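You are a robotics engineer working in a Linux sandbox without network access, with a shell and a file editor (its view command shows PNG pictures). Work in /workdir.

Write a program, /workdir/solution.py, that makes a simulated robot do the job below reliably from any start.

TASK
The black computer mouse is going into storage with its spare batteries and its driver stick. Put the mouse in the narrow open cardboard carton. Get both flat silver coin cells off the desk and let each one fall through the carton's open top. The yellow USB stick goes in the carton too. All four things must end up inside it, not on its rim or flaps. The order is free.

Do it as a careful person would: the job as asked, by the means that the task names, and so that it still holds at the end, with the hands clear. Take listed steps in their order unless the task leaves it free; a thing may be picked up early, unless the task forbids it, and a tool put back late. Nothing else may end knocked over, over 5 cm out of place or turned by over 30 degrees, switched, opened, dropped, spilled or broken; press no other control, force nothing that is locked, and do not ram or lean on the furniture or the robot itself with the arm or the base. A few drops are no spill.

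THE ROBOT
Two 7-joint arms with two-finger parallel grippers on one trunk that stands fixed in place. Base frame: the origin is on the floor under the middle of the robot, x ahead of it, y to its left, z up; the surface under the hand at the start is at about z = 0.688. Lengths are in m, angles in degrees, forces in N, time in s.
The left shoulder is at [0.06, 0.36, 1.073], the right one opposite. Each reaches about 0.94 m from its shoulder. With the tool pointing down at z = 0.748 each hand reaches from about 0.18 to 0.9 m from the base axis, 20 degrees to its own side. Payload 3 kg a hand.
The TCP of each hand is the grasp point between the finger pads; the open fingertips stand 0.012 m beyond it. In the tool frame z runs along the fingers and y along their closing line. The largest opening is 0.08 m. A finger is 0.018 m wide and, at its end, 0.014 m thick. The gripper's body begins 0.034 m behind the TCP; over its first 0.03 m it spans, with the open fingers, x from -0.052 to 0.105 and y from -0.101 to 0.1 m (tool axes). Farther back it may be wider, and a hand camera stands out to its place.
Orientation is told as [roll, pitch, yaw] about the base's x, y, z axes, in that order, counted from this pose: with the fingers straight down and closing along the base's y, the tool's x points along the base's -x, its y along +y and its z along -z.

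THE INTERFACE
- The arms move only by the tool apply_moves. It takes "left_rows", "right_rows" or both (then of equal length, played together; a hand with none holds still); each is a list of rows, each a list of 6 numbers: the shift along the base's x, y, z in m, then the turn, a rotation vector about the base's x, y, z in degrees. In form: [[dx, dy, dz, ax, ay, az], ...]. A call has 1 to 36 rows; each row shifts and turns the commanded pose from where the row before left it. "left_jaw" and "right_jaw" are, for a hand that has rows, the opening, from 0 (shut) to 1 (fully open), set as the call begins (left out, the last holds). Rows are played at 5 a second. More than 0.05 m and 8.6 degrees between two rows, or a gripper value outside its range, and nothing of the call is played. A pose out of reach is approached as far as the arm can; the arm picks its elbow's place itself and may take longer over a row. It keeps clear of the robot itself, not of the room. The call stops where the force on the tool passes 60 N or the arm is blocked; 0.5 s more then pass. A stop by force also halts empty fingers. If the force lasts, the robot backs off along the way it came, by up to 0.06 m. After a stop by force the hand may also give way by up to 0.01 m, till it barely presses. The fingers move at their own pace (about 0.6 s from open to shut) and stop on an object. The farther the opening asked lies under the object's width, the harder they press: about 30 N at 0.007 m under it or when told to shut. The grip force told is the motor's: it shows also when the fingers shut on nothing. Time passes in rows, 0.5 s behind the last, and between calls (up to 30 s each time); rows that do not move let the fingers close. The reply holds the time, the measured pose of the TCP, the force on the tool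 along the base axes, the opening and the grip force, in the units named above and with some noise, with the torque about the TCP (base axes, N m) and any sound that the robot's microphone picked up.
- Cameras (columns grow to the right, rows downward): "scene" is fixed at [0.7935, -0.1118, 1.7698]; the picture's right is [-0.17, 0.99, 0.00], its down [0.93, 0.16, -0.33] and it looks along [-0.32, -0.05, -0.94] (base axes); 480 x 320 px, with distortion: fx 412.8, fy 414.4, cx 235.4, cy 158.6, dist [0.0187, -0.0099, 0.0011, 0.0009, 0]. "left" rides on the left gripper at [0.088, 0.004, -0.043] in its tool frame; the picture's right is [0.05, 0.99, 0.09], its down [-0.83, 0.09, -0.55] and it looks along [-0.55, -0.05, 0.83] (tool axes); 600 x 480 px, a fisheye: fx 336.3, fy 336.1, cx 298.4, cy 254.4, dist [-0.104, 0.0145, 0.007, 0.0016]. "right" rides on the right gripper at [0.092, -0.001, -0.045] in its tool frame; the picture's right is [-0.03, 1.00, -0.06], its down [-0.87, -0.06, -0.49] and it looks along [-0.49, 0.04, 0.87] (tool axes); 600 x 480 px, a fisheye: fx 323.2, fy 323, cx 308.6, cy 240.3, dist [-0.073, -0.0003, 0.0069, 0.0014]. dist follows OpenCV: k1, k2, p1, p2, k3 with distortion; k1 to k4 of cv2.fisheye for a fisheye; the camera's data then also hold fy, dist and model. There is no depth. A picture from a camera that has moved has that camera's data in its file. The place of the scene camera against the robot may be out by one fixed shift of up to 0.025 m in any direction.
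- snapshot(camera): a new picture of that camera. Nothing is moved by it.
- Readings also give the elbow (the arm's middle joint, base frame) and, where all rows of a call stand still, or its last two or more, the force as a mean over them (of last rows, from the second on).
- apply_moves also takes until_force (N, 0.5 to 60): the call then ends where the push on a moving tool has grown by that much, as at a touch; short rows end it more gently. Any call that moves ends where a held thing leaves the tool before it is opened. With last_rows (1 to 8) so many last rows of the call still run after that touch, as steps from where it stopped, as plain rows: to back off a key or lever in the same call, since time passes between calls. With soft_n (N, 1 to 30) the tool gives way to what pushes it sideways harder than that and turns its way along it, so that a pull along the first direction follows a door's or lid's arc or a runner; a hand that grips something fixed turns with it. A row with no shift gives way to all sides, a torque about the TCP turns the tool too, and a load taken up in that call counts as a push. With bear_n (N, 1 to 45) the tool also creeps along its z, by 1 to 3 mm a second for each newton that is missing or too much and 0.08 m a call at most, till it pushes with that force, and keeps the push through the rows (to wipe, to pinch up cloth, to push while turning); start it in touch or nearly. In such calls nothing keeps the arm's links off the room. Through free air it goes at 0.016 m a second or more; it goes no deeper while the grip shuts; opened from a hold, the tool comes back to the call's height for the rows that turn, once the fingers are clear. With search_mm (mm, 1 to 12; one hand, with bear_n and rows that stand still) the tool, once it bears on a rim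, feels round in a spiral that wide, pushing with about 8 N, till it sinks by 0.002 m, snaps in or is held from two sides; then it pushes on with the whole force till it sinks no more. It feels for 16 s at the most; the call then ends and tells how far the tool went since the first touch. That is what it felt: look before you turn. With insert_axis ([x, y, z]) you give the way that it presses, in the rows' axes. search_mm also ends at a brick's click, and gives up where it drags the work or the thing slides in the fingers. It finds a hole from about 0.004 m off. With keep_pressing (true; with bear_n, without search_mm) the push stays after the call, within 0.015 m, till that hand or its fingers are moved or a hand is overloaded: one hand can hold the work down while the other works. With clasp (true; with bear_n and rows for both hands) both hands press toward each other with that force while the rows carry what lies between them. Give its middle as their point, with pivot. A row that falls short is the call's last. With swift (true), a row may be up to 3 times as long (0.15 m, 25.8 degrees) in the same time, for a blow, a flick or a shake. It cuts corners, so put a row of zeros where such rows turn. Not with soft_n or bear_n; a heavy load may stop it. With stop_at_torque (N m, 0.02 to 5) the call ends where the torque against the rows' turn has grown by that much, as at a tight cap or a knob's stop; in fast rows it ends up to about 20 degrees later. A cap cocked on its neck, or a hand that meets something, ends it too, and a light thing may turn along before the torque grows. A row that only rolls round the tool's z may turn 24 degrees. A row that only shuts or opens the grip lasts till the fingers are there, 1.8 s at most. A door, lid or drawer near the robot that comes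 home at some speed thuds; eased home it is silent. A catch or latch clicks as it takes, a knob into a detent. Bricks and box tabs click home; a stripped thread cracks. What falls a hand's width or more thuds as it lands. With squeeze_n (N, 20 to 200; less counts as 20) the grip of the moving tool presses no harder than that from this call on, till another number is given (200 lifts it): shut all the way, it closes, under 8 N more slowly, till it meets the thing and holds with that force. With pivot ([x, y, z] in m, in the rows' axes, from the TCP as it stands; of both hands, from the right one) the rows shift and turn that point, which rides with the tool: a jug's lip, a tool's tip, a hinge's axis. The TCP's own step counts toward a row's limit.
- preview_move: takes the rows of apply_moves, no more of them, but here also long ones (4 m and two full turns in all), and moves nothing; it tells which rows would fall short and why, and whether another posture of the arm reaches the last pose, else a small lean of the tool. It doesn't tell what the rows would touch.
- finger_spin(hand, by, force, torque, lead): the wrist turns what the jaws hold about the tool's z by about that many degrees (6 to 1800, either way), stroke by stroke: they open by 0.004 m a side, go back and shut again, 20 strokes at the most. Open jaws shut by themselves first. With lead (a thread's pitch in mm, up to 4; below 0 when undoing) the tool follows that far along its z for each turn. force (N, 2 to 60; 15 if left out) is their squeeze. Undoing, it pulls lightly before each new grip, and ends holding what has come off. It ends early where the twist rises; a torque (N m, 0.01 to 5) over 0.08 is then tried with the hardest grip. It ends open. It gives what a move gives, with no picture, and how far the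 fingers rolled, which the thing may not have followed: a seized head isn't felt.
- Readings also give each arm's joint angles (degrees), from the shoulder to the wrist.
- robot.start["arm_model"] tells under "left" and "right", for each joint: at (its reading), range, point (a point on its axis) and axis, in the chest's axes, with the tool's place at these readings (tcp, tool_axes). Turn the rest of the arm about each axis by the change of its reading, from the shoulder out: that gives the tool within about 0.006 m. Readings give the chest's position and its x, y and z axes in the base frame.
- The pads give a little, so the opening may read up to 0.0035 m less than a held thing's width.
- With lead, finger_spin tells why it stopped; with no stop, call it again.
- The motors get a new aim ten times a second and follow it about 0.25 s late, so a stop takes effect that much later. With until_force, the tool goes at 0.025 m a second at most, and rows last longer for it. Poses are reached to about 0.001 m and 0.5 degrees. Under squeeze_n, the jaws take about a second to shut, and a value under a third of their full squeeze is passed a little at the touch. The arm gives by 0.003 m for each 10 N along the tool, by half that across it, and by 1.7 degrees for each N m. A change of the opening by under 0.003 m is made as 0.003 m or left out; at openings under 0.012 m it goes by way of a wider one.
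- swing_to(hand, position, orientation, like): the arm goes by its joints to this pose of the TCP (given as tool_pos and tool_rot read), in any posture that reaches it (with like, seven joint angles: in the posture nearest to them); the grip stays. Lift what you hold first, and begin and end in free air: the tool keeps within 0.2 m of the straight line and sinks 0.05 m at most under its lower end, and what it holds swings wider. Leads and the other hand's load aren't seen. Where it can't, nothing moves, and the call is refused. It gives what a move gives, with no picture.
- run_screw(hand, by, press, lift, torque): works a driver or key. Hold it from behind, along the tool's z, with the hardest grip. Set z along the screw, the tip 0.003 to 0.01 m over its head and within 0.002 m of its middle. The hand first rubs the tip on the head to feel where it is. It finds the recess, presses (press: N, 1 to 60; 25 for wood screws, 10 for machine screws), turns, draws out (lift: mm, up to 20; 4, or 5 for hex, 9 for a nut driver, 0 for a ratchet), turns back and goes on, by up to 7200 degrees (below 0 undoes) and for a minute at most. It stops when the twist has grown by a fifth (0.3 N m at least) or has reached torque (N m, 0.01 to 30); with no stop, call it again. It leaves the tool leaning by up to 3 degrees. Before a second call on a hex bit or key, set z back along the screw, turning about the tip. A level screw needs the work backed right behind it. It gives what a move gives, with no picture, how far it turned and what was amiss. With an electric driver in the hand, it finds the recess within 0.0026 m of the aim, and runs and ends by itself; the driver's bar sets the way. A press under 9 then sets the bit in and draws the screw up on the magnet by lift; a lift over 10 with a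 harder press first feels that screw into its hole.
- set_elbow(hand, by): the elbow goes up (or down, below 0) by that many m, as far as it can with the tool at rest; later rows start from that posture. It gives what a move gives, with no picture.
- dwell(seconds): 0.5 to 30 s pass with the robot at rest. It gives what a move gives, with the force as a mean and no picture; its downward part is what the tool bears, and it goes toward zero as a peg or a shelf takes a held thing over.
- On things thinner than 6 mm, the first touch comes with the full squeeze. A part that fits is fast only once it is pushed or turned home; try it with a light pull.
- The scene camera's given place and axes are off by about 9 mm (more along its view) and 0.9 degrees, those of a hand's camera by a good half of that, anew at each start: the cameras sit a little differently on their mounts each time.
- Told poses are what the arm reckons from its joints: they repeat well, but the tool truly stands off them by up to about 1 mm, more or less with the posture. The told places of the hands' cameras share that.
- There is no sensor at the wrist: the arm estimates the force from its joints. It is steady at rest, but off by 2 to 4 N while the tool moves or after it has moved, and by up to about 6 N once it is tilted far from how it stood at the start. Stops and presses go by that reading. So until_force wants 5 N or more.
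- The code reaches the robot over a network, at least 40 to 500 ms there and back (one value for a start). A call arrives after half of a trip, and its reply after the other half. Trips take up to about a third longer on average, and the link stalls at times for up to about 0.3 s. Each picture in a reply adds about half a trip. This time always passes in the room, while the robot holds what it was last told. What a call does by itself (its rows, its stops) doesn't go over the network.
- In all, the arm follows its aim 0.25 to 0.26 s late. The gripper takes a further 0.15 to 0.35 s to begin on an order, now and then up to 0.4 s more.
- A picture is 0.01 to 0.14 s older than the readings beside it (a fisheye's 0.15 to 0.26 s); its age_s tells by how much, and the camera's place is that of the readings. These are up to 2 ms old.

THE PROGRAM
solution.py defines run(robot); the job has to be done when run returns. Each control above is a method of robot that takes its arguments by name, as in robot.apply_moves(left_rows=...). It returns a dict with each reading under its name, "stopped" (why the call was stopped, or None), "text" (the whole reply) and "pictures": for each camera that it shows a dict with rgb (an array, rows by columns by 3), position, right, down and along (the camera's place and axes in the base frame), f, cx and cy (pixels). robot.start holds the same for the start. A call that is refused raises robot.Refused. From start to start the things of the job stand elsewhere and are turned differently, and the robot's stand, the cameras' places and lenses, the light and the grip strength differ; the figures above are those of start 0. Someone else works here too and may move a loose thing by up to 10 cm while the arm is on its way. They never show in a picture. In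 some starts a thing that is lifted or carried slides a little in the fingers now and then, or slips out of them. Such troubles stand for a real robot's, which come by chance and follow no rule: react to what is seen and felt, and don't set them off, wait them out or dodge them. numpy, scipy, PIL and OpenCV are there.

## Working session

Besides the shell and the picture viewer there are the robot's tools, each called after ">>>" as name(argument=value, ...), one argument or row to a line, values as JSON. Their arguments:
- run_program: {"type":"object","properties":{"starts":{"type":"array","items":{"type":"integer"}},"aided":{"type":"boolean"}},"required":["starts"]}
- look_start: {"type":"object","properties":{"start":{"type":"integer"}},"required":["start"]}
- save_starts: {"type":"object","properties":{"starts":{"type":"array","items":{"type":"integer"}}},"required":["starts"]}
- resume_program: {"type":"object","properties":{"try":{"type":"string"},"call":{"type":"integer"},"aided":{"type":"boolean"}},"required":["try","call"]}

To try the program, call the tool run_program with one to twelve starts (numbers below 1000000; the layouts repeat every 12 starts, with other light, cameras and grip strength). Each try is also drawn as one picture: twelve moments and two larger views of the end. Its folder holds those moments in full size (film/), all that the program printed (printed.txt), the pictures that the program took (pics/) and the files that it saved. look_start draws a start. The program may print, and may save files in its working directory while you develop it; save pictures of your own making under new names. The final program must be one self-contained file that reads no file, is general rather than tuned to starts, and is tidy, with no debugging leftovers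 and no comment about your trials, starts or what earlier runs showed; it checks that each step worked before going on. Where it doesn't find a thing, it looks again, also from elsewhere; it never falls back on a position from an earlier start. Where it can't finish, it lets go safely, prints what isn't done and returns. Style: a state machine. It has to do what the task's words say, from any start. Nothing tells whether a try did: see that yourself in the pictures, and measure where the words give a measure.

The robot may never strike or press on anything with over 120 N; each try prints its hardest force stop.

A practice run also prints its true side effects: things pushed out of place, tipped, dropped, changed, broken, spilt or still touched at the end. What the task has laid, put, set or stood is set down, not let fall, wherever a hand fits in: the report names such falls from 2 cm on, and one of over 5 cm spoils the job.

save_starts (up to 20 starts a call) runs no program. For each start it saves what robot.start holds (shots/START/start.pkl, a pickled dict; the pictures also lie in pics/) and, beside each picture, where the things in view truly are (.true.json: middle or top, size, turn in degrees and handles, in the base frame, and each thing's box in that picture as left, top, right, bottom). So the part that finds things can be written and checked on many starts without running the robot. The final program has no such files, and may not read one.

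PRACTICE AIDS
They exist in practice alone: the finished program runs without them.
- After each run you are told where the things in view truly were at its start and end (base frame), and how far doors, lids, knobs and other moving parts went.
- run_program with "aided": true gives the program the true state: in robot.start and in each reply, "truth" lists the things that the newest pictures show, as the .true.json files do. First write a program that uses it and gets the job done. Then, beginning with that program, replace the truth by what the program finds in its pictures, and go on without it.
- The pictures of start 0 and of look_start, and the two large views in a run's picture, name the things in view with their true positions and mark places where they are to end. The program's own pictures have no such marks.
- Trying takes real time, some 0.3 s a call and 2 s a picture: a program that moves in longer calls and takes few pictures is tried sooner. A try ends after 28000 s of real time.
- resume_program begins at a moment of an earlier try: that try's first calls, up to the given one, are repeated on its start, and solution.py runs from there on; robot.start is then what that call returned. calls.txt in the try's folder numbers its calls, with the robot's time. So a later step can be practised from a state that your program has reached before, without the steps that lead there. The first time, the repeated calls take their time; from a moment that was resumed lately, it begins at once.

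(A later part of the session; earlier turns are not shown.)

```bash
cd /workdir && cat dev/src/28_find.py dev/src/30_room.py
```

```text
# ---------------------------------------------------------------- finding the loose things

def blend(views, grid, measure):
    """The mean of a measure over the views that show each grid point; near views count most."""
    total, weights = 0, 1e-6
    for view in views:
        rgb, seen = view.colours(grid)
        seen = cv2.erode(seen.astype(np.uint8), np.ones((5, 5), np.uint8))
        weight = (seen / ((grid - view.pose.p) ** 2).sum(2) ** 2).astype(np.float32)[..., None]
        total, weights = total + weight * np.atleast_3d(measure(rgb / view.white)), weights + weight
    return total / weights


def edge_field(rgb, faint=0.012):
    """Edge directions as doubled angles (cosine, sine), about 1 long at a clear edge; then lightness."""
    image = cv2.GaussianBlur(np.sqrt(rgb + 0.03), (0, 0), 1.0)
    along_x, along_y = np.gradient(image, axis=(0, 1))
    size = (along_x ** 2 + along_y ** 2).sum(2) + faint ** 2
    return np.dstack([(along_x ** 2 - along_y ** 2).sum(2) / size, (2 * along_x * along_y).sum(2) / size,
                      image.mean(2)])


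def yellowness(rgb):
    red, green, blue = cv2.split(cv2.GaussianBlur(rgb, (0, 0), 0.7))
    return (np.minimum(red, green) - blue - 0.3 * np.abs(red - green)) / ((red + green) / 2 + 0.15)


def outline_match(field, ring, cell):
    """How well the edges follow a closed level outline when it is centred on each grid point."""
    reach = int(np.abs(ring).max() / cell) + 2
    tangent = unit(np.roll(ring, -1, 0) - np.roll(ring, 1, 0))
    kernel = np.zeros((2 * reach + 1, 2 * reach + 1, 2), np.float32)
    doubled = np.c_[tangent[:, 1] ** 2 - tangent[:, 0] ** 2, -2 * tangent[:, 0] * tangent[:, 1]]
    np.add.at(kernel, tuple(np.round(ring[:, :2] / cell + reach).astype(int).T), doubled / len(ring))
    return sum(cv2.filter2D(field[..., k], -1, kernel[..., k], borderType=cv2.BORDER_CONSTANT) for k in (0, 1))


def peaks(score, spacing, least):
    """Indices of the local maxima over a threshold, best first."""
    found = np.argwhere((score == ndimage.maximum_filter(score, spacing)) & (score > least))
    return [tuple(index) for index in found[np.argsort(-score[tuple(found.T)])]]


class Cell(Shape):
    """A coin cell lying flat."""

    NAME, WIDTH, HEIGHT = "coin cell", 0.0187, 0.0028
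    LIKELY, CERTAIN = 0.5, 0.66
    RING = np.array([level(a) for a in range(0, 360, 3)]) * WIDTH / 2
    SKIN = np.vstack([RING[::10], RING[::10] + HEIGHT * Z])

    @classmethod
    def find(cls, views, centre, half, desk, scale):
        """Round edges of the right size at the desk's level, each with a score."""
        grid = plane_grid(centre, half, 0.001, desk + 0.002)
        field = blend(views, grid, edge_field)
        score = np.max([outline_match(field, cls.RING * scale * k, 0.001) for k in (0.95, 1.03)], 0)
        score = cv2.GaussianBlur(score, (0, 0), 0.7)
        return [(cls(Pose(grid[index]).at_height(desk), scale), float(score[index]))
                for index in peaks(score, 15, cls.LIKELY)]


class Stick(Shape):
    """The USB stick: x runs along it from the middle of its yellow body; its plug may be at either end."""

    NAME, LENGTH, WIDTH, HEIGHT = "USB stick", 0.0375, 0.0167, 0.0075
    LIKELY, CERTAIN = 0.3, 0.55
    SKIN = np.vstack([box_corners((-LENGTH / 2, -WIDTH / 2, 0), (LENGTH / 2, WIDTH / 2, HEIGHT)),
                      box_corners((-0.031, -0.006, 0.001), (0.031, 0.006, 0.006))])

    @classmethod
    def find(cls, views, centre, half, desk, scale):
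        """Yellow rectangles of the right size at the desk's level, each with a score."""
        grid = plane_grid(centre, half, 0.001, desk + 0.6 * cls.HEIGHT * scale)
        value = blend(views, grid, yellowness)[..., 0]
        strongest = cv2.dilate(value, np.ones((13, 13), np.uint8))
        yellow = ((value > 0.55 * strongest) & (strongest > 0.25)).astype(np.uint8)
        yellow = cv2.morphologyEx(yellow, cv2.MORPH_CLOSE, np.ones((7, 7), np.uint8))
        size, found = np.array([cls.LENGTH, cls.WIDTH]) * scale + 0.002, []
        for contour in cv2.findContours(yellow, cv2.RETR_EXTERNAL, cv2.CHAIN_APPROX_SIMPLE)[0]:
            corners = grid[0, 0, :2] + 0.001 * cv2.boxPoints(cv2.minAreaRect(contour))[:, ::-1]
            short, long = sorted(np.diff(corners[:3], axis=0), key=np.linalg.norm)
            sides = np.linalg.norm([long, short], axis=1)
            filled = 1e-6 * cv2.contourArea(cv2.convexHull(contour)) / (sides.prod() + 1e-6)
            score = float(filled - np.linalg.norm(sides - size) / 0.025)
            if score > cls.LIKELY:
                found.append((cls(Pose([*corners.mean(0), desk], turn(Z, heading(long))), scale), score))
        return found


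class Mouse(Shape):
    """A dome on a flat sole: x runs to its nose, z up from the sole."""

    NAME, HEIGHT = "mouse", 0.037
    LIKELY, CERTAIN = 0.5, 0.65
    # x, half width and height of its cross sections
    SECTIONS = np.array([(-55, 1.5, 5), (-47, 20, 21), (-42, 26, 28), (-37, 30, 32), (-29, 33.7, 35.5),
                         (-20, 35, 37), (-8, 34.3, 36), (4, 32.3, 33.5), (22, 29, 28), (38, 25.6, 22),
                         (46, 21, 18), (55, 1.5, 4)]) / 1000
    SKIN = np.array([(x, width * np.cos(a), height * np.sin(a))
                     for x, width, height in SECTIONS for a in np.linspace(0, np.pi, 17)]
                    + [(x, y, z) for x, z in ((0.018, 0.029), (0.05, 0.019), (0.05, 0.016)) for y in (-0.0255, 0.0255)])

    def outline(self, view):
        return self.silhouette(self.own(view.pose.p), 40)

    @classmethod
    def silhouette(cls, eye, count):
        """Short pieces along the contour that the eye sees, all in the mouse's own frame."""
        rays = cls.SKIN - eye
        ahead = unit(rays.mean(0))
        flat = rays @ np.linalg.svd(ahead[None])[2][1:].T / np.maximum(rays @ ahead, 0.005)[:, None]
        ring = cls.SKIN[ConvexHull(flat).vertices]
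        ring = np.vstack([ring, ring[:1]])
        length = np.r_[0, np.cumsum(np.linalg.norm(np.diff(ring, axis=0), axis=1))]
        middles = np.linspace(0, length[-1], count, endpoint=False)
        before, here, after = (np.stack([np.interp((middles + d) % length[-1], length, c) for c in ring.T], 1)
                               for d in (-0.004, 0, 0.004))
        return np.stack([here - (after - before) / 2, here + (after - before) / 2], 1)

    def width_at(self, x):
        return 2 * self.scale * float(np.interp(x, *self.SECTIONS[:, :2].T))

    def blemish(self, views):
        """How far the pictures' colours within its outline are from plain black."""
        marks = []
        for view in views:
            ring = self.outline(view).mean(1)
            rgb, seen = view.colours(self.place(np.linspace(ring.mean(0), ring, 21)[4:18]))
            shade = np.sqrt(rgb / view.white + 0.03)
            if seen.all(0).any():
                marks.append(np.mean((4 * np.abs(np.diff(shade, 2, axis=0)) + np.maximum(shade[1:-1] - 0.6, 0))[:, seen.all(0)]))
        return float(np.mean(marks)) if marks else 1.0

    @classmethod
    def find(cls, views, centre, half, desk, scale):
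        """Plain black domes of the right outline, each with a score."""
        cell, headings, scores = 0.0025, range(0, 360, 10), []
        grid = plane_grid(centre, half, cell, desk + 0.006)
        field = cv2.GaussianBlur(blend(views, grid, lambda rgb: edge_field(rgb, 0.025)), (0, 0), 0.8)
        busy = 0.5 * np.hypot(field[..., 0], field[..., 1]) + np.maximum(field[..., 2] - 0.5, 0)
        for yaw in headings:
            ring = cls.silhouette(10 * Z, 160).mean(1) @ turn(Z, yaw).T * scale
            inside = cv2.fillConvexPoly(np.zeros((61, 61), np.float32),
                                        np.round(30 + 0.8 * ring[:, 1::-1] / cell).astype(np.int32), 1)
            scores.append(outline_match(field, ring, cell) - cv2.filter2D(busy, -1, inside / inside.sum()))
        found = []
        for index in peaks(np.max(scores, 0), 15, 0.03)[:8]:
            place, yaw = grid[index], headings[int(np.argmax([score[index] for score in scores]))]
            near = sorted((v for v in views if v.sees(place)), key=lambda v: np.linalg.norm(v.pose.p - place))[:4]
            fits = [fit_shape(cls(Pose(place, turn(Z, yaw + flip)).at_height(desk), scale), near,
                              [0.008, 0.008, 0.0005, 0.002, 0.002, 0.15, 0.005], (8, 5, 3, 2)) for flip in (0, 180)]
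            best = max(fits, key=lambda fit: edge_support(fit, near))
            found.append((best, edge_support(best, near) - best.blemish(near)))
        return [pair for pair in found if pair[1] > cls.LIKELY]


# ---------------------------------------------------------------- obstacles

def raised_points(views, centre, half, desk):
    """Plane-sweep stereo: the tops of low things, where at least three views agree on an edge."""
    cell, coarse, window = 0.002, 8, (7, 7)
    greys = [np.dstack([np.sqrt(cv2.GaussianBlur(v.rgb.mean(2, dtype=np.float32), (0, 0), 0.8) + 10), v.valid])
             for v in views]
    heights, layers = np.arange(-0.012, 0.075, 0.004), []
    for height in heights:
        grid = plane_grid(centre, half, cell * coarse, desk + height)
        total = squares = count = 0
        for view, grey in zip(views, greys):
            uv = cv2.resize(view.project(grid).astype(np.float32), None, fx=coarse, fy=coarse)
            value, seen = cv2.split(cv2.remap(grey, uv, None, cv2.INTER_LINEAR))
            seen = (cv2.blur(seen, window) > 0.99).astype(np.float32)
            value -= cv2.blur(value, window)
            value *= seen / np.sqrt(cv2.blur(value ** 2, window) + 0.2 ** 2)
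            total, squares, count = total + value, squares + value ** 2, count + seen
        layers.append((cv2.blur(total ** 2 - squares, window) / np.maximum(count * (count - 1), 7))[::3, ::3])
    best = np.argmax(layers, 0)
    sure = (np.max(layers, 0) > 0.6) & (heights[best] > 0.014) & (best < len(heights) - 1)
    rows, cols = np.nonzero(ndimage.binary_opening(sure, np.ones((2, 2))))
    corner = grid[0, 0, :2] - (coarse - 1) / 2 * cell
    return np.c_[corner + 3 * cell * np.c_[rows, cols], desk + heights[best[rows, cols]]]


def dark_hull(views, centre, desk):
    """Space carving: the skin of the tall black things round a place, which no view can see through."""
    cell = 0.006
    space = np.array([plane_grid(centre, 0.22, cell, z) for z in desk + np.arange(0.075, 0.31, cell)])
    dark, sightings = np.ones(space.shape[:3], bool), 0
    for view in views:
        uv = view.project(space)
        seen = bilinear(view.valid, uv) > 0.99
        shade = cv2.medianBlur((view.rgb / view.white).max(2), 3)
        dark &= ~seen | (bilinear(shade, uv) < 0.3)
        sightings = sightings + seen
    solid = ndimage.binary_opening(dark & (sightings >= 4), np.ones((3, 3, 3)))
    return space[solid & ~ndimage.binary_erosion(solid)]


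def between(poses, spacing):
    """The poses along the straight pieces of a path, from its end back to its start."""
    yield poses[-1]
    for a, b in zip(poses[::-1], poses[-2::-1]):
        step = a.step_to(b)
        count = 1 + int((np.linalg.norm(step[:3]) + 0.002 * np.linalg.norm(step[3:])) / spacing)
        yield from (a.stepped(step * (k + 1) / count) for k in range(count))


def box_distances(pose, boxes, points, reach=0.02):
    """Each point's distance from the nearest of the boxes that ride on a pose, up to the reach."""
    local = pose.into(points)
    near = ((local > boxes[:, 0].min(0) - reach) & (local < boxes[:, 1].max(0) + reach)).all(1)
    outside = np.maximum(np.maximum(boxes[:, 0] - local[near, None], local[near, None] - boxes[:, 1]), 0)
    distances = np.full(len(points), reach)
    distances[near] = np.minimum(np.sqrt((outside ** 2).sum(2).min(1)), reach)
    return distances


class Room:
    """What the robot keeps clear of: the desk, exactly known shapes and roughly seen points.

    Its costs grow as the clearance shrinks, and are infinite at a collision."""

    def __init__(self, desk, exact, rough):
        self.desk, self.exact, self.rough = desk, exact, rough
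        self.tree = cKDTree(np.vstack([exact, rough]))

    def hand_cost(self, poses, boxes):
        corners = np.vstack([box_corners(*box) for box in boxes[FINGER_BOXES:]])
        exact, rough, lowest = 0.02, np.full(len(self.rough), 0.02), 0.02
        for pose in poses:
            lowest = min(lowest, pose.out(corners)[:, 2].min() - self.desk)
            exact = min(exact, box_distances(pose, boxes, self.exact).min())
            if min(lowest, exact) < 0.002:
                return np.inf
            rough = np.minimum(rough, box_distances(pose, boxes, self.rough))
        if (rough == 0).sum() > 60:
            return np.inf
        return (80 * (1 - exact / 0.02) ** 3 + 40 * (1 - lowest / 0.02) ** 3
                + 10 * np.sqrt(((1 - rough / 0.02) ** 3).sum()))

    def arm_costs(self, arm, postures):
        centres, radii = arm.links(postures)
        clear = np.minimum(self.tree.query(centres, distance_upper_bound=0.12)[0], centres[..., 2] - self.desk - 0.02)
        clear = (clear - radii).min(1)
        return np.where(clear < -0.01, np.inf, 100 * np.maximum(1 - clear / 0.045, 0) ** 2)


# ---------------------------------------------------------------- planning

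Route = namedtuple("Route", "cost poses posture")
SWIVELS = (0, -25, 25, -45, 45, -60, 60)


def best_route(arm, options, room, boxes):
    """Picks the cheapest of the options (cost, poses) that the arm can follow without a collision."""
    options = sorted(options, key=lambda option: option[0])
    best = Route(np.inf, None, None)
    for first in range(0, len(options), 40):
        batch = [option for option in options[first:first + 40] if option[0] < best.cost]
        if not batch:
            break
        ends = [poses[k] for _, poses in batch for _ in SWIVELS for k in (0, -1)]
        postures, slack = arm.solve(ends, np.tile(np.repeat(SWIVELS, 2), len(batch)))
        for (cost, poses), q, spare in zip(batch, postures.reshape(len(batch), -1, 2, 7),
                                           slack.reshape(len(batch), -1, 2).min(2)):
            usable = (spare > 3) & (np.abs(q[:, 0, 3:] - q[:, 1, 3:]).max(1) < 80)
            if not usable.any() or cost >= best.cost:
                continue
            way = np.linspace(q[:, 0], q[:, 1], 7)
            costs = (np.where(usable, cost, np.inf) + 0.3 * np.abs(SWIVELS) + 2 * np.maximum(15 - spare, 0)
                     + room.arm_costs(arm, way.reshape(-1, 7)).reshape(7, -1).max(0))
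            if costs.min() < best.cost:
                total = costs.min() + room.hand_cost(between(poses, 0.015), boxes)
                if total < best.cost:
                    best = Route(total, poses, q[costs.argmin(), 0])
    return best


def downward(yaw, pitch=0.0, roll=0.0):
    """Tool axes with the fingers down. The camera stands opposite the yaw; a pitch above zero raises it."""
    return turn(Z, yaw) @ turn(X, roll) @ turn(Y, pitch) @ TOOL_DOWN


def pinch_options(thing, cruise):
    """Ways down to a flat thing; leaning fingers meet it with their lowest corner."""
    if isinstance(thing, Cell):
        yaws = np.arange(-180, 180, 7.5)
    else:
        yaws = heading(thing.pose.R[:, 0]) + np.array([0, 180])
    for yaw, pitch in itertools.product(yaws, (0, 8, -8, 15, -15, 22, -21, -25, -28, -31, 30, -34, 38)):
        R = downward(yaw, pitch)
        corner = np.array([-np.clip(pitch / 20, -1, 1) * (PAD_HALF - 0.002), 0, TIP])
        goal = Pose(thing.pose.p - R @ corner, R).at_height(thing.pose.p[2] + tip_drop(R))
        near = goal @ Pose(-0.03 * Z)
        middle = goal @ Pose(-0.09 * Z)
        yield abs(pitch) + 0.03 * abs(wrap(yaw)), [middle.at_height(cruise), middle, near, goal]


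def tip_drop(R):
    """How far the fingertips' lowest corner lies under the TCP."""
    return TIP * abs(R[2, 2]) + PAD_HALF * abs(R[2, 0])


def waist_options(mouse, cruise):
    """Ways down to a grip across the mouse's waist, where it is narrow enough for the jaws."""
    waist = next((x for x in np.arange(0.006, 0.03, 0.002) if mouse.width_at(x) < MAX_OPENING - 0.007), 0.03)
    inward = unit([-0.2, -np.sign(mouse.pose.p[1]), 0])
    for yaw, pitch, roll, aside in itertools.product((0, 180), (0, 8, -8, 16), (0, 3, -3), (0, 0.06)):
        goal = mouse.pose @ Pose([waist * mouse.scale, 0, 0.016], downward(yaw, pitch, roll))
        near = goal.shifted(0.04 * Z)
        middle = goal.shifted(0.1 * Z + aside * inward)
        yield abs(pitch) + 5 * abs(roll) + 50 * aside + yaw, [middle.at_height(cruise), middle, near, goal]


def lowest_clear_height(pose, boxes, points, margin):
    """The lowest TCP height to which the hand can sink straight down without nearing the points."""
    local, up = pose.into(points)[:, None], np.where(np.abs(pose.R[2]) < 1e-6, 1e-6, pose.R[2])
    a, b = (local - boxes[:, 0] + margin) / up, (local - boxes[:, 1] - margin) / up
    first, last = np.minimum(a, b).max(2), np.maximum(a, b).min(2)
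    return pose.p[2] + last[first < last].max(initial=-np.inf)


def release_options(carton, load, boxes, cruise):
    """Ways to lower a load (points in the tool frame) as deep into the carton as the hand fits."""
    rim = carton.surface(0.007)
    rim = rim[carton.own(rim)[:, 2] > Carton.RIM - 0.001]
    half_mouth = np.array([Carton.FLAP[0], Carton.TUCK[1]]) * carton.scale - 0.001
    for yaw, forward, along in itertools.product(range(0, 360, 15), range(-10, 51, 10), range(-48, 49, 8)):
        R = turn(Y, along) @ turn(X, forward) @ downward(yaw)
        spread = load @ R.T
        low, high = spread.min(0), spread.max(0)
        play = half_mouth - (high - low)[:2] / 2
        if play.min() < 0.002:
            continue
        off_lid = np.clip(play[1] - 0.016, 0, 0.008)
        goal = carton.pose @ Pose(-(low + high) / 2 - off_lid * Y, R)
        goal = goal.at_height(max(lowest_clear_height(goal, boxes, rim, 0.006), carton.pose.p[2] + 0.015 - low[2]))
        fall = goal.p[2] + (low[2] + high[2]) / 2 - carton.pose.p[2]
        cost = 1000 * fall + 200 * max(1 - play.min() / 0.016, 0) ** 2 + 0.5 * np.hypot(forward, along)
        yield cost, [goal.at_height(max(cruise - low[2], goal.p[2] + 0.03)), goal]
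```

```bash
cd /workdir && cat dev/src/40_hand.py dev/src/50_job.py
```

```text
# ---------------------------------------------------------------- moving the hands

class Setback(Exception):
    """A step did not work out as planned."""


class Hand:
    """One arm with its gripper. Both hands share the dict of latest readings."""

    def __init__(self, name, robot, readings):
        self.name, self.robot, self.readings = name, robot, readings
        chest = Pose(readings["chest position"], np.transpose(readings["chest axes"]))
        self.arm = Kinematics(readings["arm_model"][name], chest)
        self.side = float(np.sign(self.arm.shoulder[1]))
        self.lens = self.pose.inverse() @ self.view(readings).pose
        self.load = None            # the held thing, placed in the tool frame
        self.grip_width = 0.0
        self.way_back = []          # poses that lead back to free air, the nearest last

    def view(self, reply):
        return View(self.name, reply["pictures"][self.name], self.pose, self.width)

    def boxes(self, opening=None):
        return hand_boxes(self.width if opening is None else opening, self.lens.p)

    def boxes_with_load(self):
        if self.load is None:
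            return self.boxes()
        return np.vstack([self.boxes(), [(self.load.points.min(0), self.load.points.max(0))]])

    def reading(self, key):
        return np.array(self.readings[f"{self.name}_{key}"], float)

    @property
    def pose(self):
        lean = Rotation.from_euler("xyz", self.reading("tool_rot"), degrees=True)
        return Pose(self.reading("tool_pos"), lean.as_matrix() @ TOOL_DOWN)

    @property
    def width(self):
        return float(self.reading("width"))

    @property
    def posture(self):
        return self.reading("joint angles")

    def call(self, control, **arguments):
        """Runs one of the robot's controls and gives the reason why it stopped, if it did."""
        try:
            self.readings.update(getattr(self.robot, control)(**arguments))
        except self.robot.Refused as refusal:
            raise Setback(f"{control} was refused: {refusal}") from None
        return self.readings["stopped"]

    def play(self, rows, opening=None, **options):
        if opening is not None:
            options[f"{self.name}_jaw"] = float(np.clip(opening / MAX_OPENING, 0, 1))
        for first in range(0, len(rows), 36):
            options[f"{self.name}_rows"] = np.asarray(rows[first:first + 36]).tolist()
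            stopped = self.call("apply_moves", **options)
            if stopped:
                return stopped
        return None

    def move(self, target, speed=0.2, opening=None, **options):
        """Goes straight to the target, starting and ending softly."""
        step = self.pose.step_to(target)
        size = max(np.linalg.norm(step[:3]) / (speed / 5), np.linalg.norm(step[3:]) / min(8, 3 + 30 * speed))
        count = int(np.ceil(size + 2 * min(1, size)))
        pace = np.minimum(np.minimum(np.arange(count) + 1, count - np.arange(count)), 3)
        return self.play(np.outer(np.r_[pace / pace.sum(), 0], step), opening, **options)

    def is_at(self, target, tolerance=0.004):
        step = self.pose.step_to(target)
        return np.linalg.norm(step[:3]) < tolerance and np.linalg.norm(step[3:]) < 3

    def reach(self, target, speed, opening=None, **options):
        stopped = self.move(target, speed, opening, **{k: v for k, v in options.items() if v is not None})
        self.check_grip()
        if not self.is_at(target):
            raise Setback(f"the {self.name} hand fell short of its aim: {stopped or 'out of reach'}")

    def swing(self, target, posture):
        if self.is_at(target) and np.abs(self.posture - posture)[3:].max() < 8:
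            return
        lean = Rotation.from_matrix(target.R @ TOOL_DOWN).as_euler("xyz", degrees=True)
        stopped = self.call("swing_to", hand=self.name, position=target.p.tolist(), orientation=lean.tolist(),
                            like=posture.tolist())
        self.check_grip()
        if not self.is_at(target):
            raise Setback(f"the {self.name} hand fell short of its aim: {stopped or 'out of reach'}")

    def back_out(self):
        """Returns to free air along the way that it came."""
        while self.way_back:
            target = self.way_back.pop()
            self.move(target, float(np.clip(np.linalg.norm(target.p - self.pose.p), 0.04, 0.15)))

    def set_opening(self, opening, **options):
        self.play(np.zeros((6, 6)), opening, **options)
        return self.width

    def let_go(self, opening):
        self.load = None
        self.set_opening(opening)

    def check_grip(self):
        if self.load is not None and self.width < 0.5 * self.grip_width:
            name, self.load = self.load.NAME, None
            raise Setback(f"the {name} slipped out of the fingers")


# ---------------------------------------------------------------- the job

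class State(Enum):
    SURVEY = auto()         # calibrate the cameras, find the desk and the carton
    SEARCH = auto()         # look for the things that are still out
    CHOOSE = auto()         # take a close look at the next thing
    PICK = auto()
    HAND_OVER = auto()      # regrip the mouse by its nose, so that it goes in tail first
    RELEASE = auto()
    CHECK = auto()          # make sure that nothing is left outside
    RECOVER = auto()
    FINISH = auto()
    END = auto()


class Job:
    """The state machine. Each state is a method that gives the next state or raises Setback."""

    WANTED = {Stick: 1, Cell: 2, Mouse: 1}
    MAX_SETBACKS = 6
    # places of the TCP for an overview (x, outward y, outward yaw, pitch); the last is where a hand waits
    STATIONS = ((0.5, 0.44, -35, 12), (0.55, 0.22, 0, 22), (0.53, 0.04, 35, 4), (0.42, 0.4, 10, 0))

    def __init__(self, robot):
        self.robot = robot
        readings = dict(robot.start)
        self.hands = [Hand(name, robot, readings) for name in HANDS]
        self.survey = Survey()
        self.overview_height = float(np.mean([hand.pose.p[2] for hand in self.hands]))
        self.desk = self.carton = None
        self.clutter = self.tall_clutter = np.zeros((0, 3))
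        self.overview = []
        self.candidates = []            # (thing, score), as seen from afar
        self.thing = self.hand = None
        self.left_out = Counter(self.WANTED)
        self.visits = Counter()

    def run(self):
        steps = {State.SURVEY: self.do_survey, State.SEARCH: self.do_search, State.CHOOSE: self.do_choose,
                 State.PICK: self.do_pick, State.HAND_OVER: self.do_hand_over, State.RELEASE: self.do_release,
                 State.CHECK: self.do_check, State.RECOVER: self.do_recover, State.FINISH: self.do_finish}
        state = State.SURVEY
        while state is not State.END:
            self.visits[state] += 1
            try:
                state = steps[state]()
            except Setback as setback:
                print(f"{state.name.lower()}: {setback}")
                state = State.RECOVER if self.visits[State.RECOVER] < self.MAX_SETBACKS else State.FINISH

    # ---- the room and the ways through it

    def other(self, hand):
        return self.hands[1 - self.hands.index(hand)]

    def nearest_hands(self, place):
        return sorted(self.hands, key=lambda hand: gap(hand.arm.shoulder, place))

    def room(self, *more):
        exact = np.vstack([self.carton.surface(0.004), *more])
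        return Room(self.desk, exact, np.vstack([self.clutter, self.tall_clutter]))

    def cruise_height(self):
        return self.carton.top + 0.05

    def plan(self, hand, options, boxes, what, room=None):
        route = best_route(hand.arm, options, room or self.room(), boxes)
        if route.poses is None:
            raise Setback(f"the {hand.name} hand finds no free way {what}")
        return route

    def station(self, hand, number, shift=(0, 0, 0)):
        x, y, yaw, pitch = self.STATIONS[number]
        pose = Pose([x, hand.side * y, self.overview_height], downward(hand.side * yaw, pitch)).shifted(shift)
        return pose, hand.arm.solve([pose], [0])[0][0]

    def park(self, hand):
        hand.swing(*self.station(hand, -1))

    def travel(self, hand, route, room=None):
        """Swings to the start of a route, by way of the waiting place if the direct way is not free."""
        room = room or self.room()
        for last_try in (False, True):
            postures = np.linspace(hand.posture, route.posture, 30)
            poses = [Pose(p, R) for p, R in zip(*hand.arm.chain(postures)[2:])]
            if room.hand_cost(poses[1:], hand.boxes_with_load()) < 60 and room.arm_costs(hand.arm, postures[1:]).max() < 100:
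                return hand.swing(route.poses[0], route.posture)
            if not last_try:
                self.park(hand)
        raise Setback(f"the way of the {hand.name} hand is not free")

    # ---- looking

    def look(self, hand):
        hand.play(np.zeros((1, 6)))
        return self.survey.correct(hand.view(self.robot.snapshot(camera=hand.name)))

    def look_from(self, hand, eye, target):
        """A picture of the target with the camera at or near the eye; None if it cannot get there."""
        options = []
        for yaw, pitch, back in itertools.product(range(-150, 180, 30), (-25, -10, 5, 20), (0, 0.05, 0.1, 0.16)):
            R, place = downward(yaw, pitch), eye + back * unit(hand.arm.shoulder + 0.2 * Z - eye)
            askew = np.degrees(np.arccos(unit(target - place) @ R @ hand.lens.R @ unit([0, -0.15, 1])))
            if askew < 28:
                options.append((askew + 0.15 * abs(yaw) + 600 * back, [Pose(place - R @ hand.lens.p, R)]))
        route = best_route(hand.arm, options, self.room(), hand.boxes_with_load())
        if route.poses is None:
            return None
        self.travel(hand, route)
        return self.look(hand)

    def look_round(self, hand, target, offsets):
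        views = (self.look_from(hand, target + offset, target) for offset in np.array(offsets))
        return [view for view in views if view is not None]

    def take_overview(self, shift):
        views = []
        for hand in self.hands:
            self.park(hand)
        for hand, number in itertools.product(self.hands, range(len(self.STATIONS))):
            hand.swing(*self.station(hand, number, shift))
            views.append(self.look(hand))
        return views

    def find(self, kind, views, centre, half):
        """Things of a kind that lie on the desk outside the carton, each with its score."""
        views = [view.without(self.carton.points) for view in views]
        found = kind.find(views, centre, half, self.desk, self.carton.scale) if views else []
        return [(thing, score) for thing, score in found if not self.carton.covers(thing.pose.p)]

    def follow(self, thing, views, half):
        """The thing as the views show it now, if it is still about there."""
        found = [other for other, score in self.find(type(thing), views, thing.pose.p, half) if score > thing.CERTAIN]
        return min(found, key=lambda other: gap(other.pose.p, thing.pose.p), default=None)

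    def unobstructed(self, view):
        for hand in self.hands:
            if hand.load is not None:
                view = view.without(hand.pose.out(hand.load.points))
        return view

    def locate_carton(self, hand):
        """Looks at the carton from close by, and for it if it has been moved."""
        toward = level(heading(hand.arm.shoulder - self.carton.pose.p))
        views = []
        for swing in (-50, 50, 0):
            eye = self.carton.mouth + 0.2 * turn(Z, swing) @ toward + (0.32 if hand.load else 0.25) * Z
            view = self.look_from(hand, eye, self.carton.place(0.09 * Z))
            views += [self.unobstructed(view)] if view else []
            carton = refine_carton(self.carton, views, scale_sigma=0.003)
            if len(views) >= 2 and edge_support(carton, views) > 0.72:
                break
        else:
            carton, support = find_carton(views, self.desk, self.carton.pose.p, 0.2, [self.carton.scale])
            if support < 0.65:
                raise Setback("the carton is not to be seen")
        self.carton = carton

    # ---- the states

    def do_survey(self):
        views = self.take_overview(0.04 * min(self.visits[State.SURVEY] - 1, 1) * level(130 * self.visits[State.SURVEY]))
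        if not self.survey.views:
            views += [View(h.name, self.robot.start["pictures"][h.name], *self.start_tool(h)) for h in self.hands]
        for view in views:
            self.survey.add(view, self.overview_height - 0.45)
        self.survey.adjust()
        self.desk = desk_height(self.survey.cloud)
        if self.desk is None:
            raise Setback("the desk is not to be seen")
        for hand in self.hands:
            hand.lens = next(v.tool.inverse() @ v.pose for v in views if v.hand == hand.name)
        self.overview = views
        for side in (1, -1):
            centre = np.array([0.7, 0.25 * side, self.desk])
            near = sorted(views, key=lambda view: gap(view.pose.p, centre))[:5]
            carton, support = find_carton(near, self.desk, centre, 0.4)
            if support > 0.7:
                break
        else:
            raise Setback("the carton is not to be seen")
        self.carton = carton
        low = [raised_points([v for v in views if v.pose.p[1] * side > -0.1], [0.65, 0.39 * side], 0.4, self.desk)
               for side in (1, -1)]
        high = self.survey.cloud[(self.survey.cloud[:, 2] > self.desk + 0.07) & (self.survey.cloud[:, 0] > 0.7)]
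        self.clutter = np.vstack(low + [high])
        self.clutter = self.clutter[~carton.covers(self.clutter, 0.025)]
        return State.SEARCH

    def start_tool(self, hand):
        first = Hand(hand.name, self.robot, self.robot.start)
        return first.pose, first.width

    def do_search(self):
        if not self.overview:
            hand = self.nearest_hands(self.carton.pose.p + 0.1 * Y)[0]
            first = 40 * self.visits[State.SEARCH]
            ring = [0.17 * level(first + a) + 0.42 * Z for a in (0, 90, 180, 270)]
            self.overview = self.take_overview(0.03 * level(first)) + self.look_round(hand, self.carton.pose.p, ring)
        self.candidates = [pair for kind in +self.left_out
                           for pair in self.find(kind, self.overview, [0.6, -0.2 if kind is Mouse else 0.1], 0.65 if kind is Mouse else 0.5)]
        self.overview = []
        return State.CHOOSE

    def do_choose(self):
        kind = next((kind for kind in self.WANTED if self.left_out[kind]), None)
        if kind is None:
            return State.CHECK
        pair = max((pair for pair in self.candidates if isinstance(pair[0], kind)), key=lambda pair: pair[1], default=None)
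        if pair is None:
            raise Setback(f"no {kind.NAME} is to be seen")
        self.candidates.remove(pair)
        place = pair[0].pose.p
        if kind is Mouse:
            self.hand = self.other(self.nearest_hands(self.carton.pose.p + 0.1 * Y)[0])
            out = self.hand.side
            offsets = [(-0.1, -0.14 * out, 0.42), (0.04, 0.02 * out, 0.48), (-0.08, 0.17 * out, 0.5), (-0.24, 0.07 * out, 0.48),
                       (-0.1, 0.03 * out, 0.46)]
        else:
            self.hand = self.nearest_hands((place + self.carton.pose.p) / 2 + 0.1 * Y)[0]
            away = level(heading(place - self.carton.pose.p))
            offsets = [0.09 * turn(Z, swing) @ away + (self.cruise_height() - self.desk + 0.07) * Z for swing in (-60, 60)]
        self.park(self.other(self.hand))
        views = self.look_round(self.hand, place, offsets)
        self.thing = self.follow(pair[0], views, 0.2 if kind is Mouse else 0.14)
        if self.thing is None:
            return State.CHOOSE
        if kind is Mouse:
            self.tall_clutter = dark_hull(views + [v for v in self.survey.views if v.hand == self.hand.name], place, self.desk)
            self.tall_clutter = self.tall_clutter[np.linalg.norm(self.tall_clutter - self.thing.pose.p, axis=1) > 0.11]
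            for mouse in (pair[0], self.thing):
                self.clutter = self.clutter[(np.abs(mouse.own(self.clutter)[:, :2]) > (0.07, 0.048)).any(1)]
        return State.PICK

    def do_pick(self):
        hand, thing = self.hand, self.thing
        is_mouse = isinstance(thing, Mouse)
        if is_mouse:
            opening, options = MAX_OPENING, waist_options(thing, self.desk + 0.4)
        else:
            opening, options = thing.WIDTH * thing.scale + 0.014, pinch_options(thing, self.cruise_height())
        room = self.room(*(other.points for other, score in self.candidates
                           if score > other.CERTAIN and gap(other.pose.p, thing.pose.p) > 0.012))
        route = self.plan(hand, options, hand.boxes(opening), f"to the {thing.NAME}", room)
        self.travel(hand, route)
        hand.way_back = [route.poses[0]]
        hand.reach(route.poses[1], 0.12, opening, until_force=None)
        seen = self.follow(thing, [self.look(hand)], 0.1 if is_mouse else 0.05)
        if seen is None or gap(seen.pose.p, thing.pose.p) > 0.006:
            self.candidates.append((thing, 1.0))
            raise Setback(f"the {thing.NAME} is no longer where it was")
        shift = (seen.pose.p - thing.pose.p) * [0.7, 0.7, 0]
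        near, goal = (pose.shifted(shift) for pose in route.poses[2:])
        hand.way_back += [route.poses[1], near]
        hand.reach(near, 0.06)
        self.follow(thing, [self.look(hand)], 0.1 if is_mouse else 0.05)
        if is_mouse:
            if hand.move(goal, 0.02, until_force=6):
                self.candidates.append((thing, 1.0))
                raise Setback("the fingers met something on the way down")
            expected = thing.width_at(thing.own(goal.p)[0])
        else:
            hand.move(goal.shifted(0.007 * Z), 0.03)
            hand.play(np.tile([0, 0, -0.001, 0, 0, 0], (14, 1)), until_force=5)
            expected = thing.WIDTH * thing.scale
        width = hand.set_opening(0, squeeze_n=30 if is_mouse else 20)
        hand.load = type(thing)(hand.pose.inverse() @ thing.pose.shifted(shift), thing.scale)
        hand.grip_width = width
        if abs(width - expected + 0.001) > 0.005:
            hand.let_go(opening)
            self.candidates.append((thing, 1.0))
            raise Setback(f"the fingers missed the {thing.NAME}")
        hand.back_out()
        hand.check_grip()
        return State.HAND_OVER if is_mouse else State.RELEASE

    def refit_load(self, holder, views):
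        """Corrects the mouse's place in the fingers by what the views show."""
        mouse = holder.load.carried(holder.pose)
        fit = fit_shape(mouse, views, [0.004, 0.001, 0.004, 0.02, 0.1, 0.02, 0.002], (14, 9, 5, 3))
        holder.load = fit.carried(holder.pose.inverse())
        return fit

    def do_hand_over(self):
        giver, taker = self.hand, self.other(self.hand)
        scale = giver.load.scale
        nose_grip = Pose([0.025 * scale + TIP, 0, 0.009 * scale], downward(180, -90))
        stand_off = Pose(-0.11 * Z)
        self.park(taker)
        for x, y, yaw in itertools.product((0.5, 0.44), (0.08, 0.0), (90, 110)):
            meeting = Pose([x, taker.side * y, self.cruise_height() + 0.05], turn(Z, taker.side * yaw) @ turn(Y, -45))
            offer = best_route(giver.arm, [(0, [meeting @ giver.load.pose.inverse()])], self.room(), giver.boxes_with_load())
            fetch = best_route(taker.arm, [(0, [meeting @ nose_grip @ stand_off, meeting @ nose_grip])], self.room(),
                               taker.boxes(MAX_OPENING))
            if offer.cost + fetch.cost < 60:
                break
        else:
            raise Setback("the hands find no place to meet")
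        self.travel(giver, offer)
        giver.check_grip()
        taker.set_opening(MAX_OPENING)
        self.travel(taker, fetch, self.room(giver.pose.out(giver.load.points)))
        taker.way_back = [taker.pose]
        mouse = self.refit_load(giver, [self.look(taker), self.look(giver)])
        taker.reach(mouse.pose @ nose_grip @ Pose(-0.045 * Z), 0.06)
        mouse = self.refit_load(giver, [self.look(taker), self.look(giver)])
        giver.check_grip()
        taker.reach(mouse.pose @ nose_grip, 0.025, until_force=6)
        width = taker.set_opening(0, squeeze_n=30)
        if abs(width - mouse.width_at(0.025) + 0.001) > 0.005:
            taker.set_opening(MAX_OPENING)
            raise Setback("the second hand missed the mouse")
        taker.load, taker.grip_width = mouse.carried(taker.pose.inverse()), width
        taker.way_back = []
        self.hand = taker
        giver.let_go(MAX_OPENING)
        giver.reach(giver.pose @ Pose(-0.07 * Z), 0.05)
        giver.reach(giver.pose @ Pose(-0.08 * Z), 0.15)
        taker.check_grip()
        self.refit_load(taker, [self.look(taker), self.look(giver)])
        self.park(giver)
        return State.RELEASE

    def do_release(self):
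        hand = self.hand
        opening = hand.grip_width + 0.009
        boxes = hand.boxes(opening)
        options = release_options(self.carton, hand.load.points, boxes, self.carton.top + 0.025)
        route = self.plan(hand, options, boxes, "into the carton")
        self.travel(hand, route)
        view = self.unobstructed(self.look(hand))
        hand.check_grip()
        print("carton support", edge_support(self.carton, [view]))
        hand.way_back = [route.poses[0]]
        hand.reach(route.poses[1], 0.025, until_force=6)
        hand.check_grip()
        self.left_out[type(hand.load)] -= 1
        hand.let_go(opening)
        hand.back_out()
        self.look(hand)
        return State.CHOOSE

    def do_check(self):
        self.locate_carton(self.hand)
        return State.FINISH

    def do_recover(self):
        for hand in self.hands:
            hand.back_out()
        if self.hand: self.look(self.hand)
        if self.carton is None:
            return State.SURVEY
        if self.hand is not None and self.hand.load is not None:
            return State.RELEASE
        kind = next((kind for kind in self.WANTED if self.left_out[kind]), None)
        return State.CHOOSE if any(type(thing) is kind for thing, _ in self.candidates) else State.SEARCH

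    def do_finish(self):
        for hand in self.hands:
            self.park(hand)
        print("left out:", {k.NAME: n for k, n in self.left_out.items()})
        return State.END


def run(robot):
    Job(robot).run()
```

```bash
cd /workdir; echo ------; cat dev/data.py dev/log.py dev/build.sh dev/dev.sh dev/mont.py
```

```text
------
import pickle,sys,time,glob,os
sys.path.insert(0,'/workdir/dev')
from sol import *
from mont import mont
np.set_printoptions(precision=4,suppress=True,linewidth=200)
def toolpose(r,h): return Pose(r[h+'_tool_pos'],Rotation.from_euler('xyz',r[h+'_tool_rot'],degrees=True).as_matrix()@TOOL_DOWN)
def load(s):
    sh=pickle.load(open(f'/workdir/runs/004_start{s}/shots.pkl','rb'))
    return [View(h,p,toolpose(r,h),r[h+'_width']) for h,p,r,t in sh],{t['name']:t for x in sh for t in x[3]}
def cached(s):
    S,V,T=pickle.load(open(f'/workdir/dev/cache/{s}.pkl','rb'))
    for v in V: v.white=v._white()
    return S,V,T
def carton_err(c,T):
    t=T['open game pad carton']; ctr=c.place([0,0.0047,0.0965])
    return np.round((ctr-t['centre'])*1e3,1),round(wrap(heading(c.pose.R[:,0])-t['yaw']),1),round(c.scale-t['size'][2]/.193,3),round(np.degrees(np.arccos(c.pose.R[2,2])),1),t['tilt']
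def draw(v,shape,k=2,pad=20,size=None):
    im=cv2.resize(v.rgb[:,:,::-1],None,fx=k,fy=k,interpolation=cv2.INTER_CUBIC)
    uv=(v.project(shape.place(shape.outline(v)))+.5)*k-.5
    for a,b in uv: cv2.line(im,tuple(np.round((a*.7+b*.3)*8).astype(int)),tuple(np.round((a*.3+b*.7)*8).astype(int)),(0,255,0),1,cv2.LINE_AA,3)
    lo=np.clip(uv.reshape(-1,2).min(0)-pad,0,[im.shape[1]-20,im.shape[0]-20]).astype(int); hi=np.maximum((uv.reshape(-1,2).max(0)+pad).astype(int),lo+20)
    im=im[lo[1]:hi[1],lo[0]:hi[0]]
    if size: f=size/max(im.shape[:2]); im=cv2.resize(im,None,fx=f,fy=f,interpolation=cv2.INTER_AREA)
    return im
def runviews(run,S=None):
    sh=pickle.load(open(f'/workdir/runs/{run}/shots.pkl','rb')); out=[]
    for h,p,r,t in sh:
        if h=='scene': out.append(None); continue
        v=View(h,p,toolpose(r,h),r[h+'_width']); v.r=r; v.T={x['name']:x for x in t or []}
        out.append(S.correct(v) if S else v)
    return out
def gam(im,g=.55): return ((im/255.)**g*255).astype(np.uint8)
def true_mouse(t): return Mouse(Pose(np.r_[t['centre'][:2],t['foot_top_z'][0]],turn(Z,t['yaw']+90)),t['size'][1]/.11)
def kin(s):
    st=pickle.load(open(f'/workdir/shots/{s}/start.pkl','rb'))
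    return {h:Kinematics(st['arm_model'][h],Pose(st['chest position'],np.transpose(st['chest axes']))) for h in HANDS}

def true_carton(t):
    sc=t['size'][0]/.139; R=turn(Z,t['yaw'])
    return Carton(Pose(np.r_[t['centre'][:2],t['foot_top_z'][0]]-R[:,1]*.0047*sc,R),sc*1.005)


# ======== dev logging
import pickle, time, traceback
np.set_printoptions(precision=4,suppress=True,linewidth=250)
LOG=[]; SHOTS=[]; LAST={}; TRUE={}
NAMES={'mouse':'M','open game pad carton':'K','old coin cell':'O','coin cell':'C','usb stick':'U'}
_print=print
def log(*a): LOG.append('%6.1f #%d '%(LAST.get('time',0),LAST.get('n',0))+' '.join(str(x) for x in a))
def print(*a): log('PRINT',*a); _print(*a)
def rp(p): return '%s%s'%(np.round(p.p,3).tolist(),np.round(Rotation.from_matrix(p.R@TOOL_DOWN).as_euler('xyz',degrees=True)).astype(int).tolist())
class Spy:
    def __init__(s,r): s._r=r; s.start=r.start; s.Refused=r.Refused; LAST.update({k:v for k,v in r.start.items() if k not in('pictures','truth','arm_model')}); LAST['n']=0; s._truth(r.start); [SHOTS.append((h,r.start['pictures'][h],dict(LAST),r.start.get('truth'))) for h in HANDS]
    def _truth(s,r):
        for t in r.get('truth') or []:
            if t['name'] in NAMES:
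                c=np.array(t['centre']); rel=[c]+[Pose(LAST[h+'_tool_pos'],Rotation.from_euler('xyz',LAST[h+'_tool_rot'],degrees=True).as_matrix()@TOOL_DOWN).into(c) for h in HANDS]
                o=TRUE.get(t['name']); TRUE[t['name']]=rel
                near=[i for i in (1,2) if np.linalg.norm(rel[i])<.07]
                if o is None or min(np.abs(o[i]-rel[i]).max() for i in [0]+near)>.0016: log('   TRUE',NAMES[t['name']],t['centre'],t['yaw'],t['tilt'],*[(HANDS[i-1],np.round(o[i]*1e3) if o else '',np.round(rel[i]*1e3)) for i in near])
    def __getattr__(s,n):
        def f(**k):
            LAST['n']+=1
            r=getattr(s._r,n)(**k)
            if n=='snapshot':
                SHOTS.append((k['camera'],r['pictures'][k['camera']],dict(LAST),r.get('truth'))); log('  snap',len(SHOTS)-1,k['camera']); s._truth(r)
            else:
                LAST.update({a:v for a,v in r.items() if a not in('pictures','truth')})
                h=k.get('hand') or ('left' if 'left_rows' in k else 'right')
                heard=[l for l in r['text'].split('\n') if 'heard' in l]
                if n!='apply_moves' or len(k[h+'_rows'])>1 or heard or r['stopped']:
                    log(' ',n[:5],h[0],r[h+'_tool_pos'],np.round(r[h+'_tool_rot']).astype(int).tolist(),'w',r[h+'_width'],'F',r[h+'_wrist_force'],(r['stopped'] or '')[:90],heard or '')
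                s._truth(r)
            return r
        return f
def _wrap(cls,name,show):
    g=getattr(cls,name)
    def f(*a,**k):
        if name.startswith('do_'): log('==',name)
        t=time.process_time(); r=g(*a,**k)
        if show: log('   >',name,show(r,*a),'%.1fs'%(time.process_time()-t))
        return r
    setattr(cls,name,f)
for n in dir(Job):
    if n.startswith('do_'): _wrap(Job,n,None)
for cls in [c for c in list(globals().values()) if isinstance(c,type) and c.__name__ in('Job','Scene','Workplace')]:
    if hasattr(cls,'find'): _wrap(cls,'find',lambda r,s,kind,*a:(kind.NAME,[(np.round(t.pose.p[:2],4).tolist(),round(heading(t.pose.R[:,0])),round(float(sc),2)) for t,sc in sorted(r,key=lambda x:-x[1])[:4]]))
    if hasattr(cls,'plan'): _wrap(cls,'plan',lambda r,*a:(round(r.cost),rp(r.poses[-1]),np.round(r.posture).astype(int).tolist()))
    if hasattr(cls,'refit_load'): _wrap(cls,'refit_load',lambda r,s,h,v:(np.round(r.place([0,0,.0185]),4).tolist(),rp(h.load.pose.inverse()),round(float(edge_support(r,v)),2)))
def run(robot):
    job=None
    try:
        job=Job(Spy(robot)); job.run()
    finally:
        sc=getattr(job,'scene',job)
        if sc is not None and sc.carton is not None: log('desk',sc.desk,'carton',sc.carton.place([0,0.0047,0.0965]),heading(sc.carton.pose.R[:,0]),sc.carton.scale,'cpu',time.process_time())
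        open('log.txt','w').write('\n'.join(LOG)+'\n'); pickle.dump(SHOTS,open('shots.pkl','wb'))
        if sc is not None and sc.carton is not None: pickle.dump(dict(mount=sc.survey.mount,desk=sc.desk,carton=(sc.carton.pose.p,sc.carton.pose.R,sc.carton.scale),clutter=sc.clutter,tall=sc.tall_clutter),open('state.pkl','wb'))
cd /workdir/dev; cat src/*.py > sol.py
cd /workdir/dev; cat src/*.py > sol.py; cat sol.py log.py > ../solution.py
import cv2,numpy as np,sys
def mont(ims,cols,out=None,scale=1):
    h=max(i.shape[0] for i in ims); w=max(i.shape[1] for i in ims)
    ims=[cv2.copyMakeBorder(i,0,h-i.shape[0],0,w-i.shape[1],cv2.BORDER_CONSTANT) for i in ims]
    while len(ims)%cols: ims.append(np.zeros_like(ims[0]))
    m=np.vstack([np.hstack(ims[i:i+cols]) for i in range(0,len(ims),cols)])
    if scale!=1: m=cv2.resize(m,None,fx=scale,fy=scale,interpolation=cv2.INTER_AREA if scale<1 else cv2.INTER_CUBIC)
    if out: cv2.imwrite(out,m)
    return m
if __name__=='__main__':
    mont([cv2.imread(f) for f in sys.argv[4:]],int(sys.argv[2]),sys.argv[1],float(sys.argv[3]))
```

```bash
cd /workdir && ls runs/008_start1 | head -20; grep -n -i "refus" runs/008_start1/log.txt | head -5 | cut -c1-600; grep -n -i "refus" runs/008_start7/log.txt | head -3 | cut -c1-600; cat runs/008_start1/printed.txt | cut -c1-400 | head -5
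```

```text
calls.txt
film
film.png
log.txt
pics
printed.txt
shots.pkl
solution.py
state.pkl
86: 150.3 #75 PRINT release: swing_to was refused: it found no way there; nothing moved
91: 153.4 #78 PRINT release: swing_to was refused: it found no way there; nothing moved
96: 156.8 #81 PRINT release: swing_to was refused: it found no way there; nothing moved
101: 160.3 #84 PRINT release: swing_to was refused: it found no way there; nothing moved
106: 163.7 #87 PRINT release: swing_to was refused: it found no way there; nothing moved
52:  92.6 #46 PRINT release: swing_to was refused: it found no way there; nothing moved
57:  96.0 #49 PRINT release: swing_to was refused: it found no way there; nothing moved
62:  99.6 #52 PRINT release: swing_to was refused: it found no way there; nothing moved
carton support 0.7441808
release: swing_to was refused: it found no way there; nothing moved
release: swing_to was refused: it found no way there; nothing moved
release: swing_to was refused: it found no way there; nothing moved
release: swing_to was refused: it found no way there; nothing moved
```

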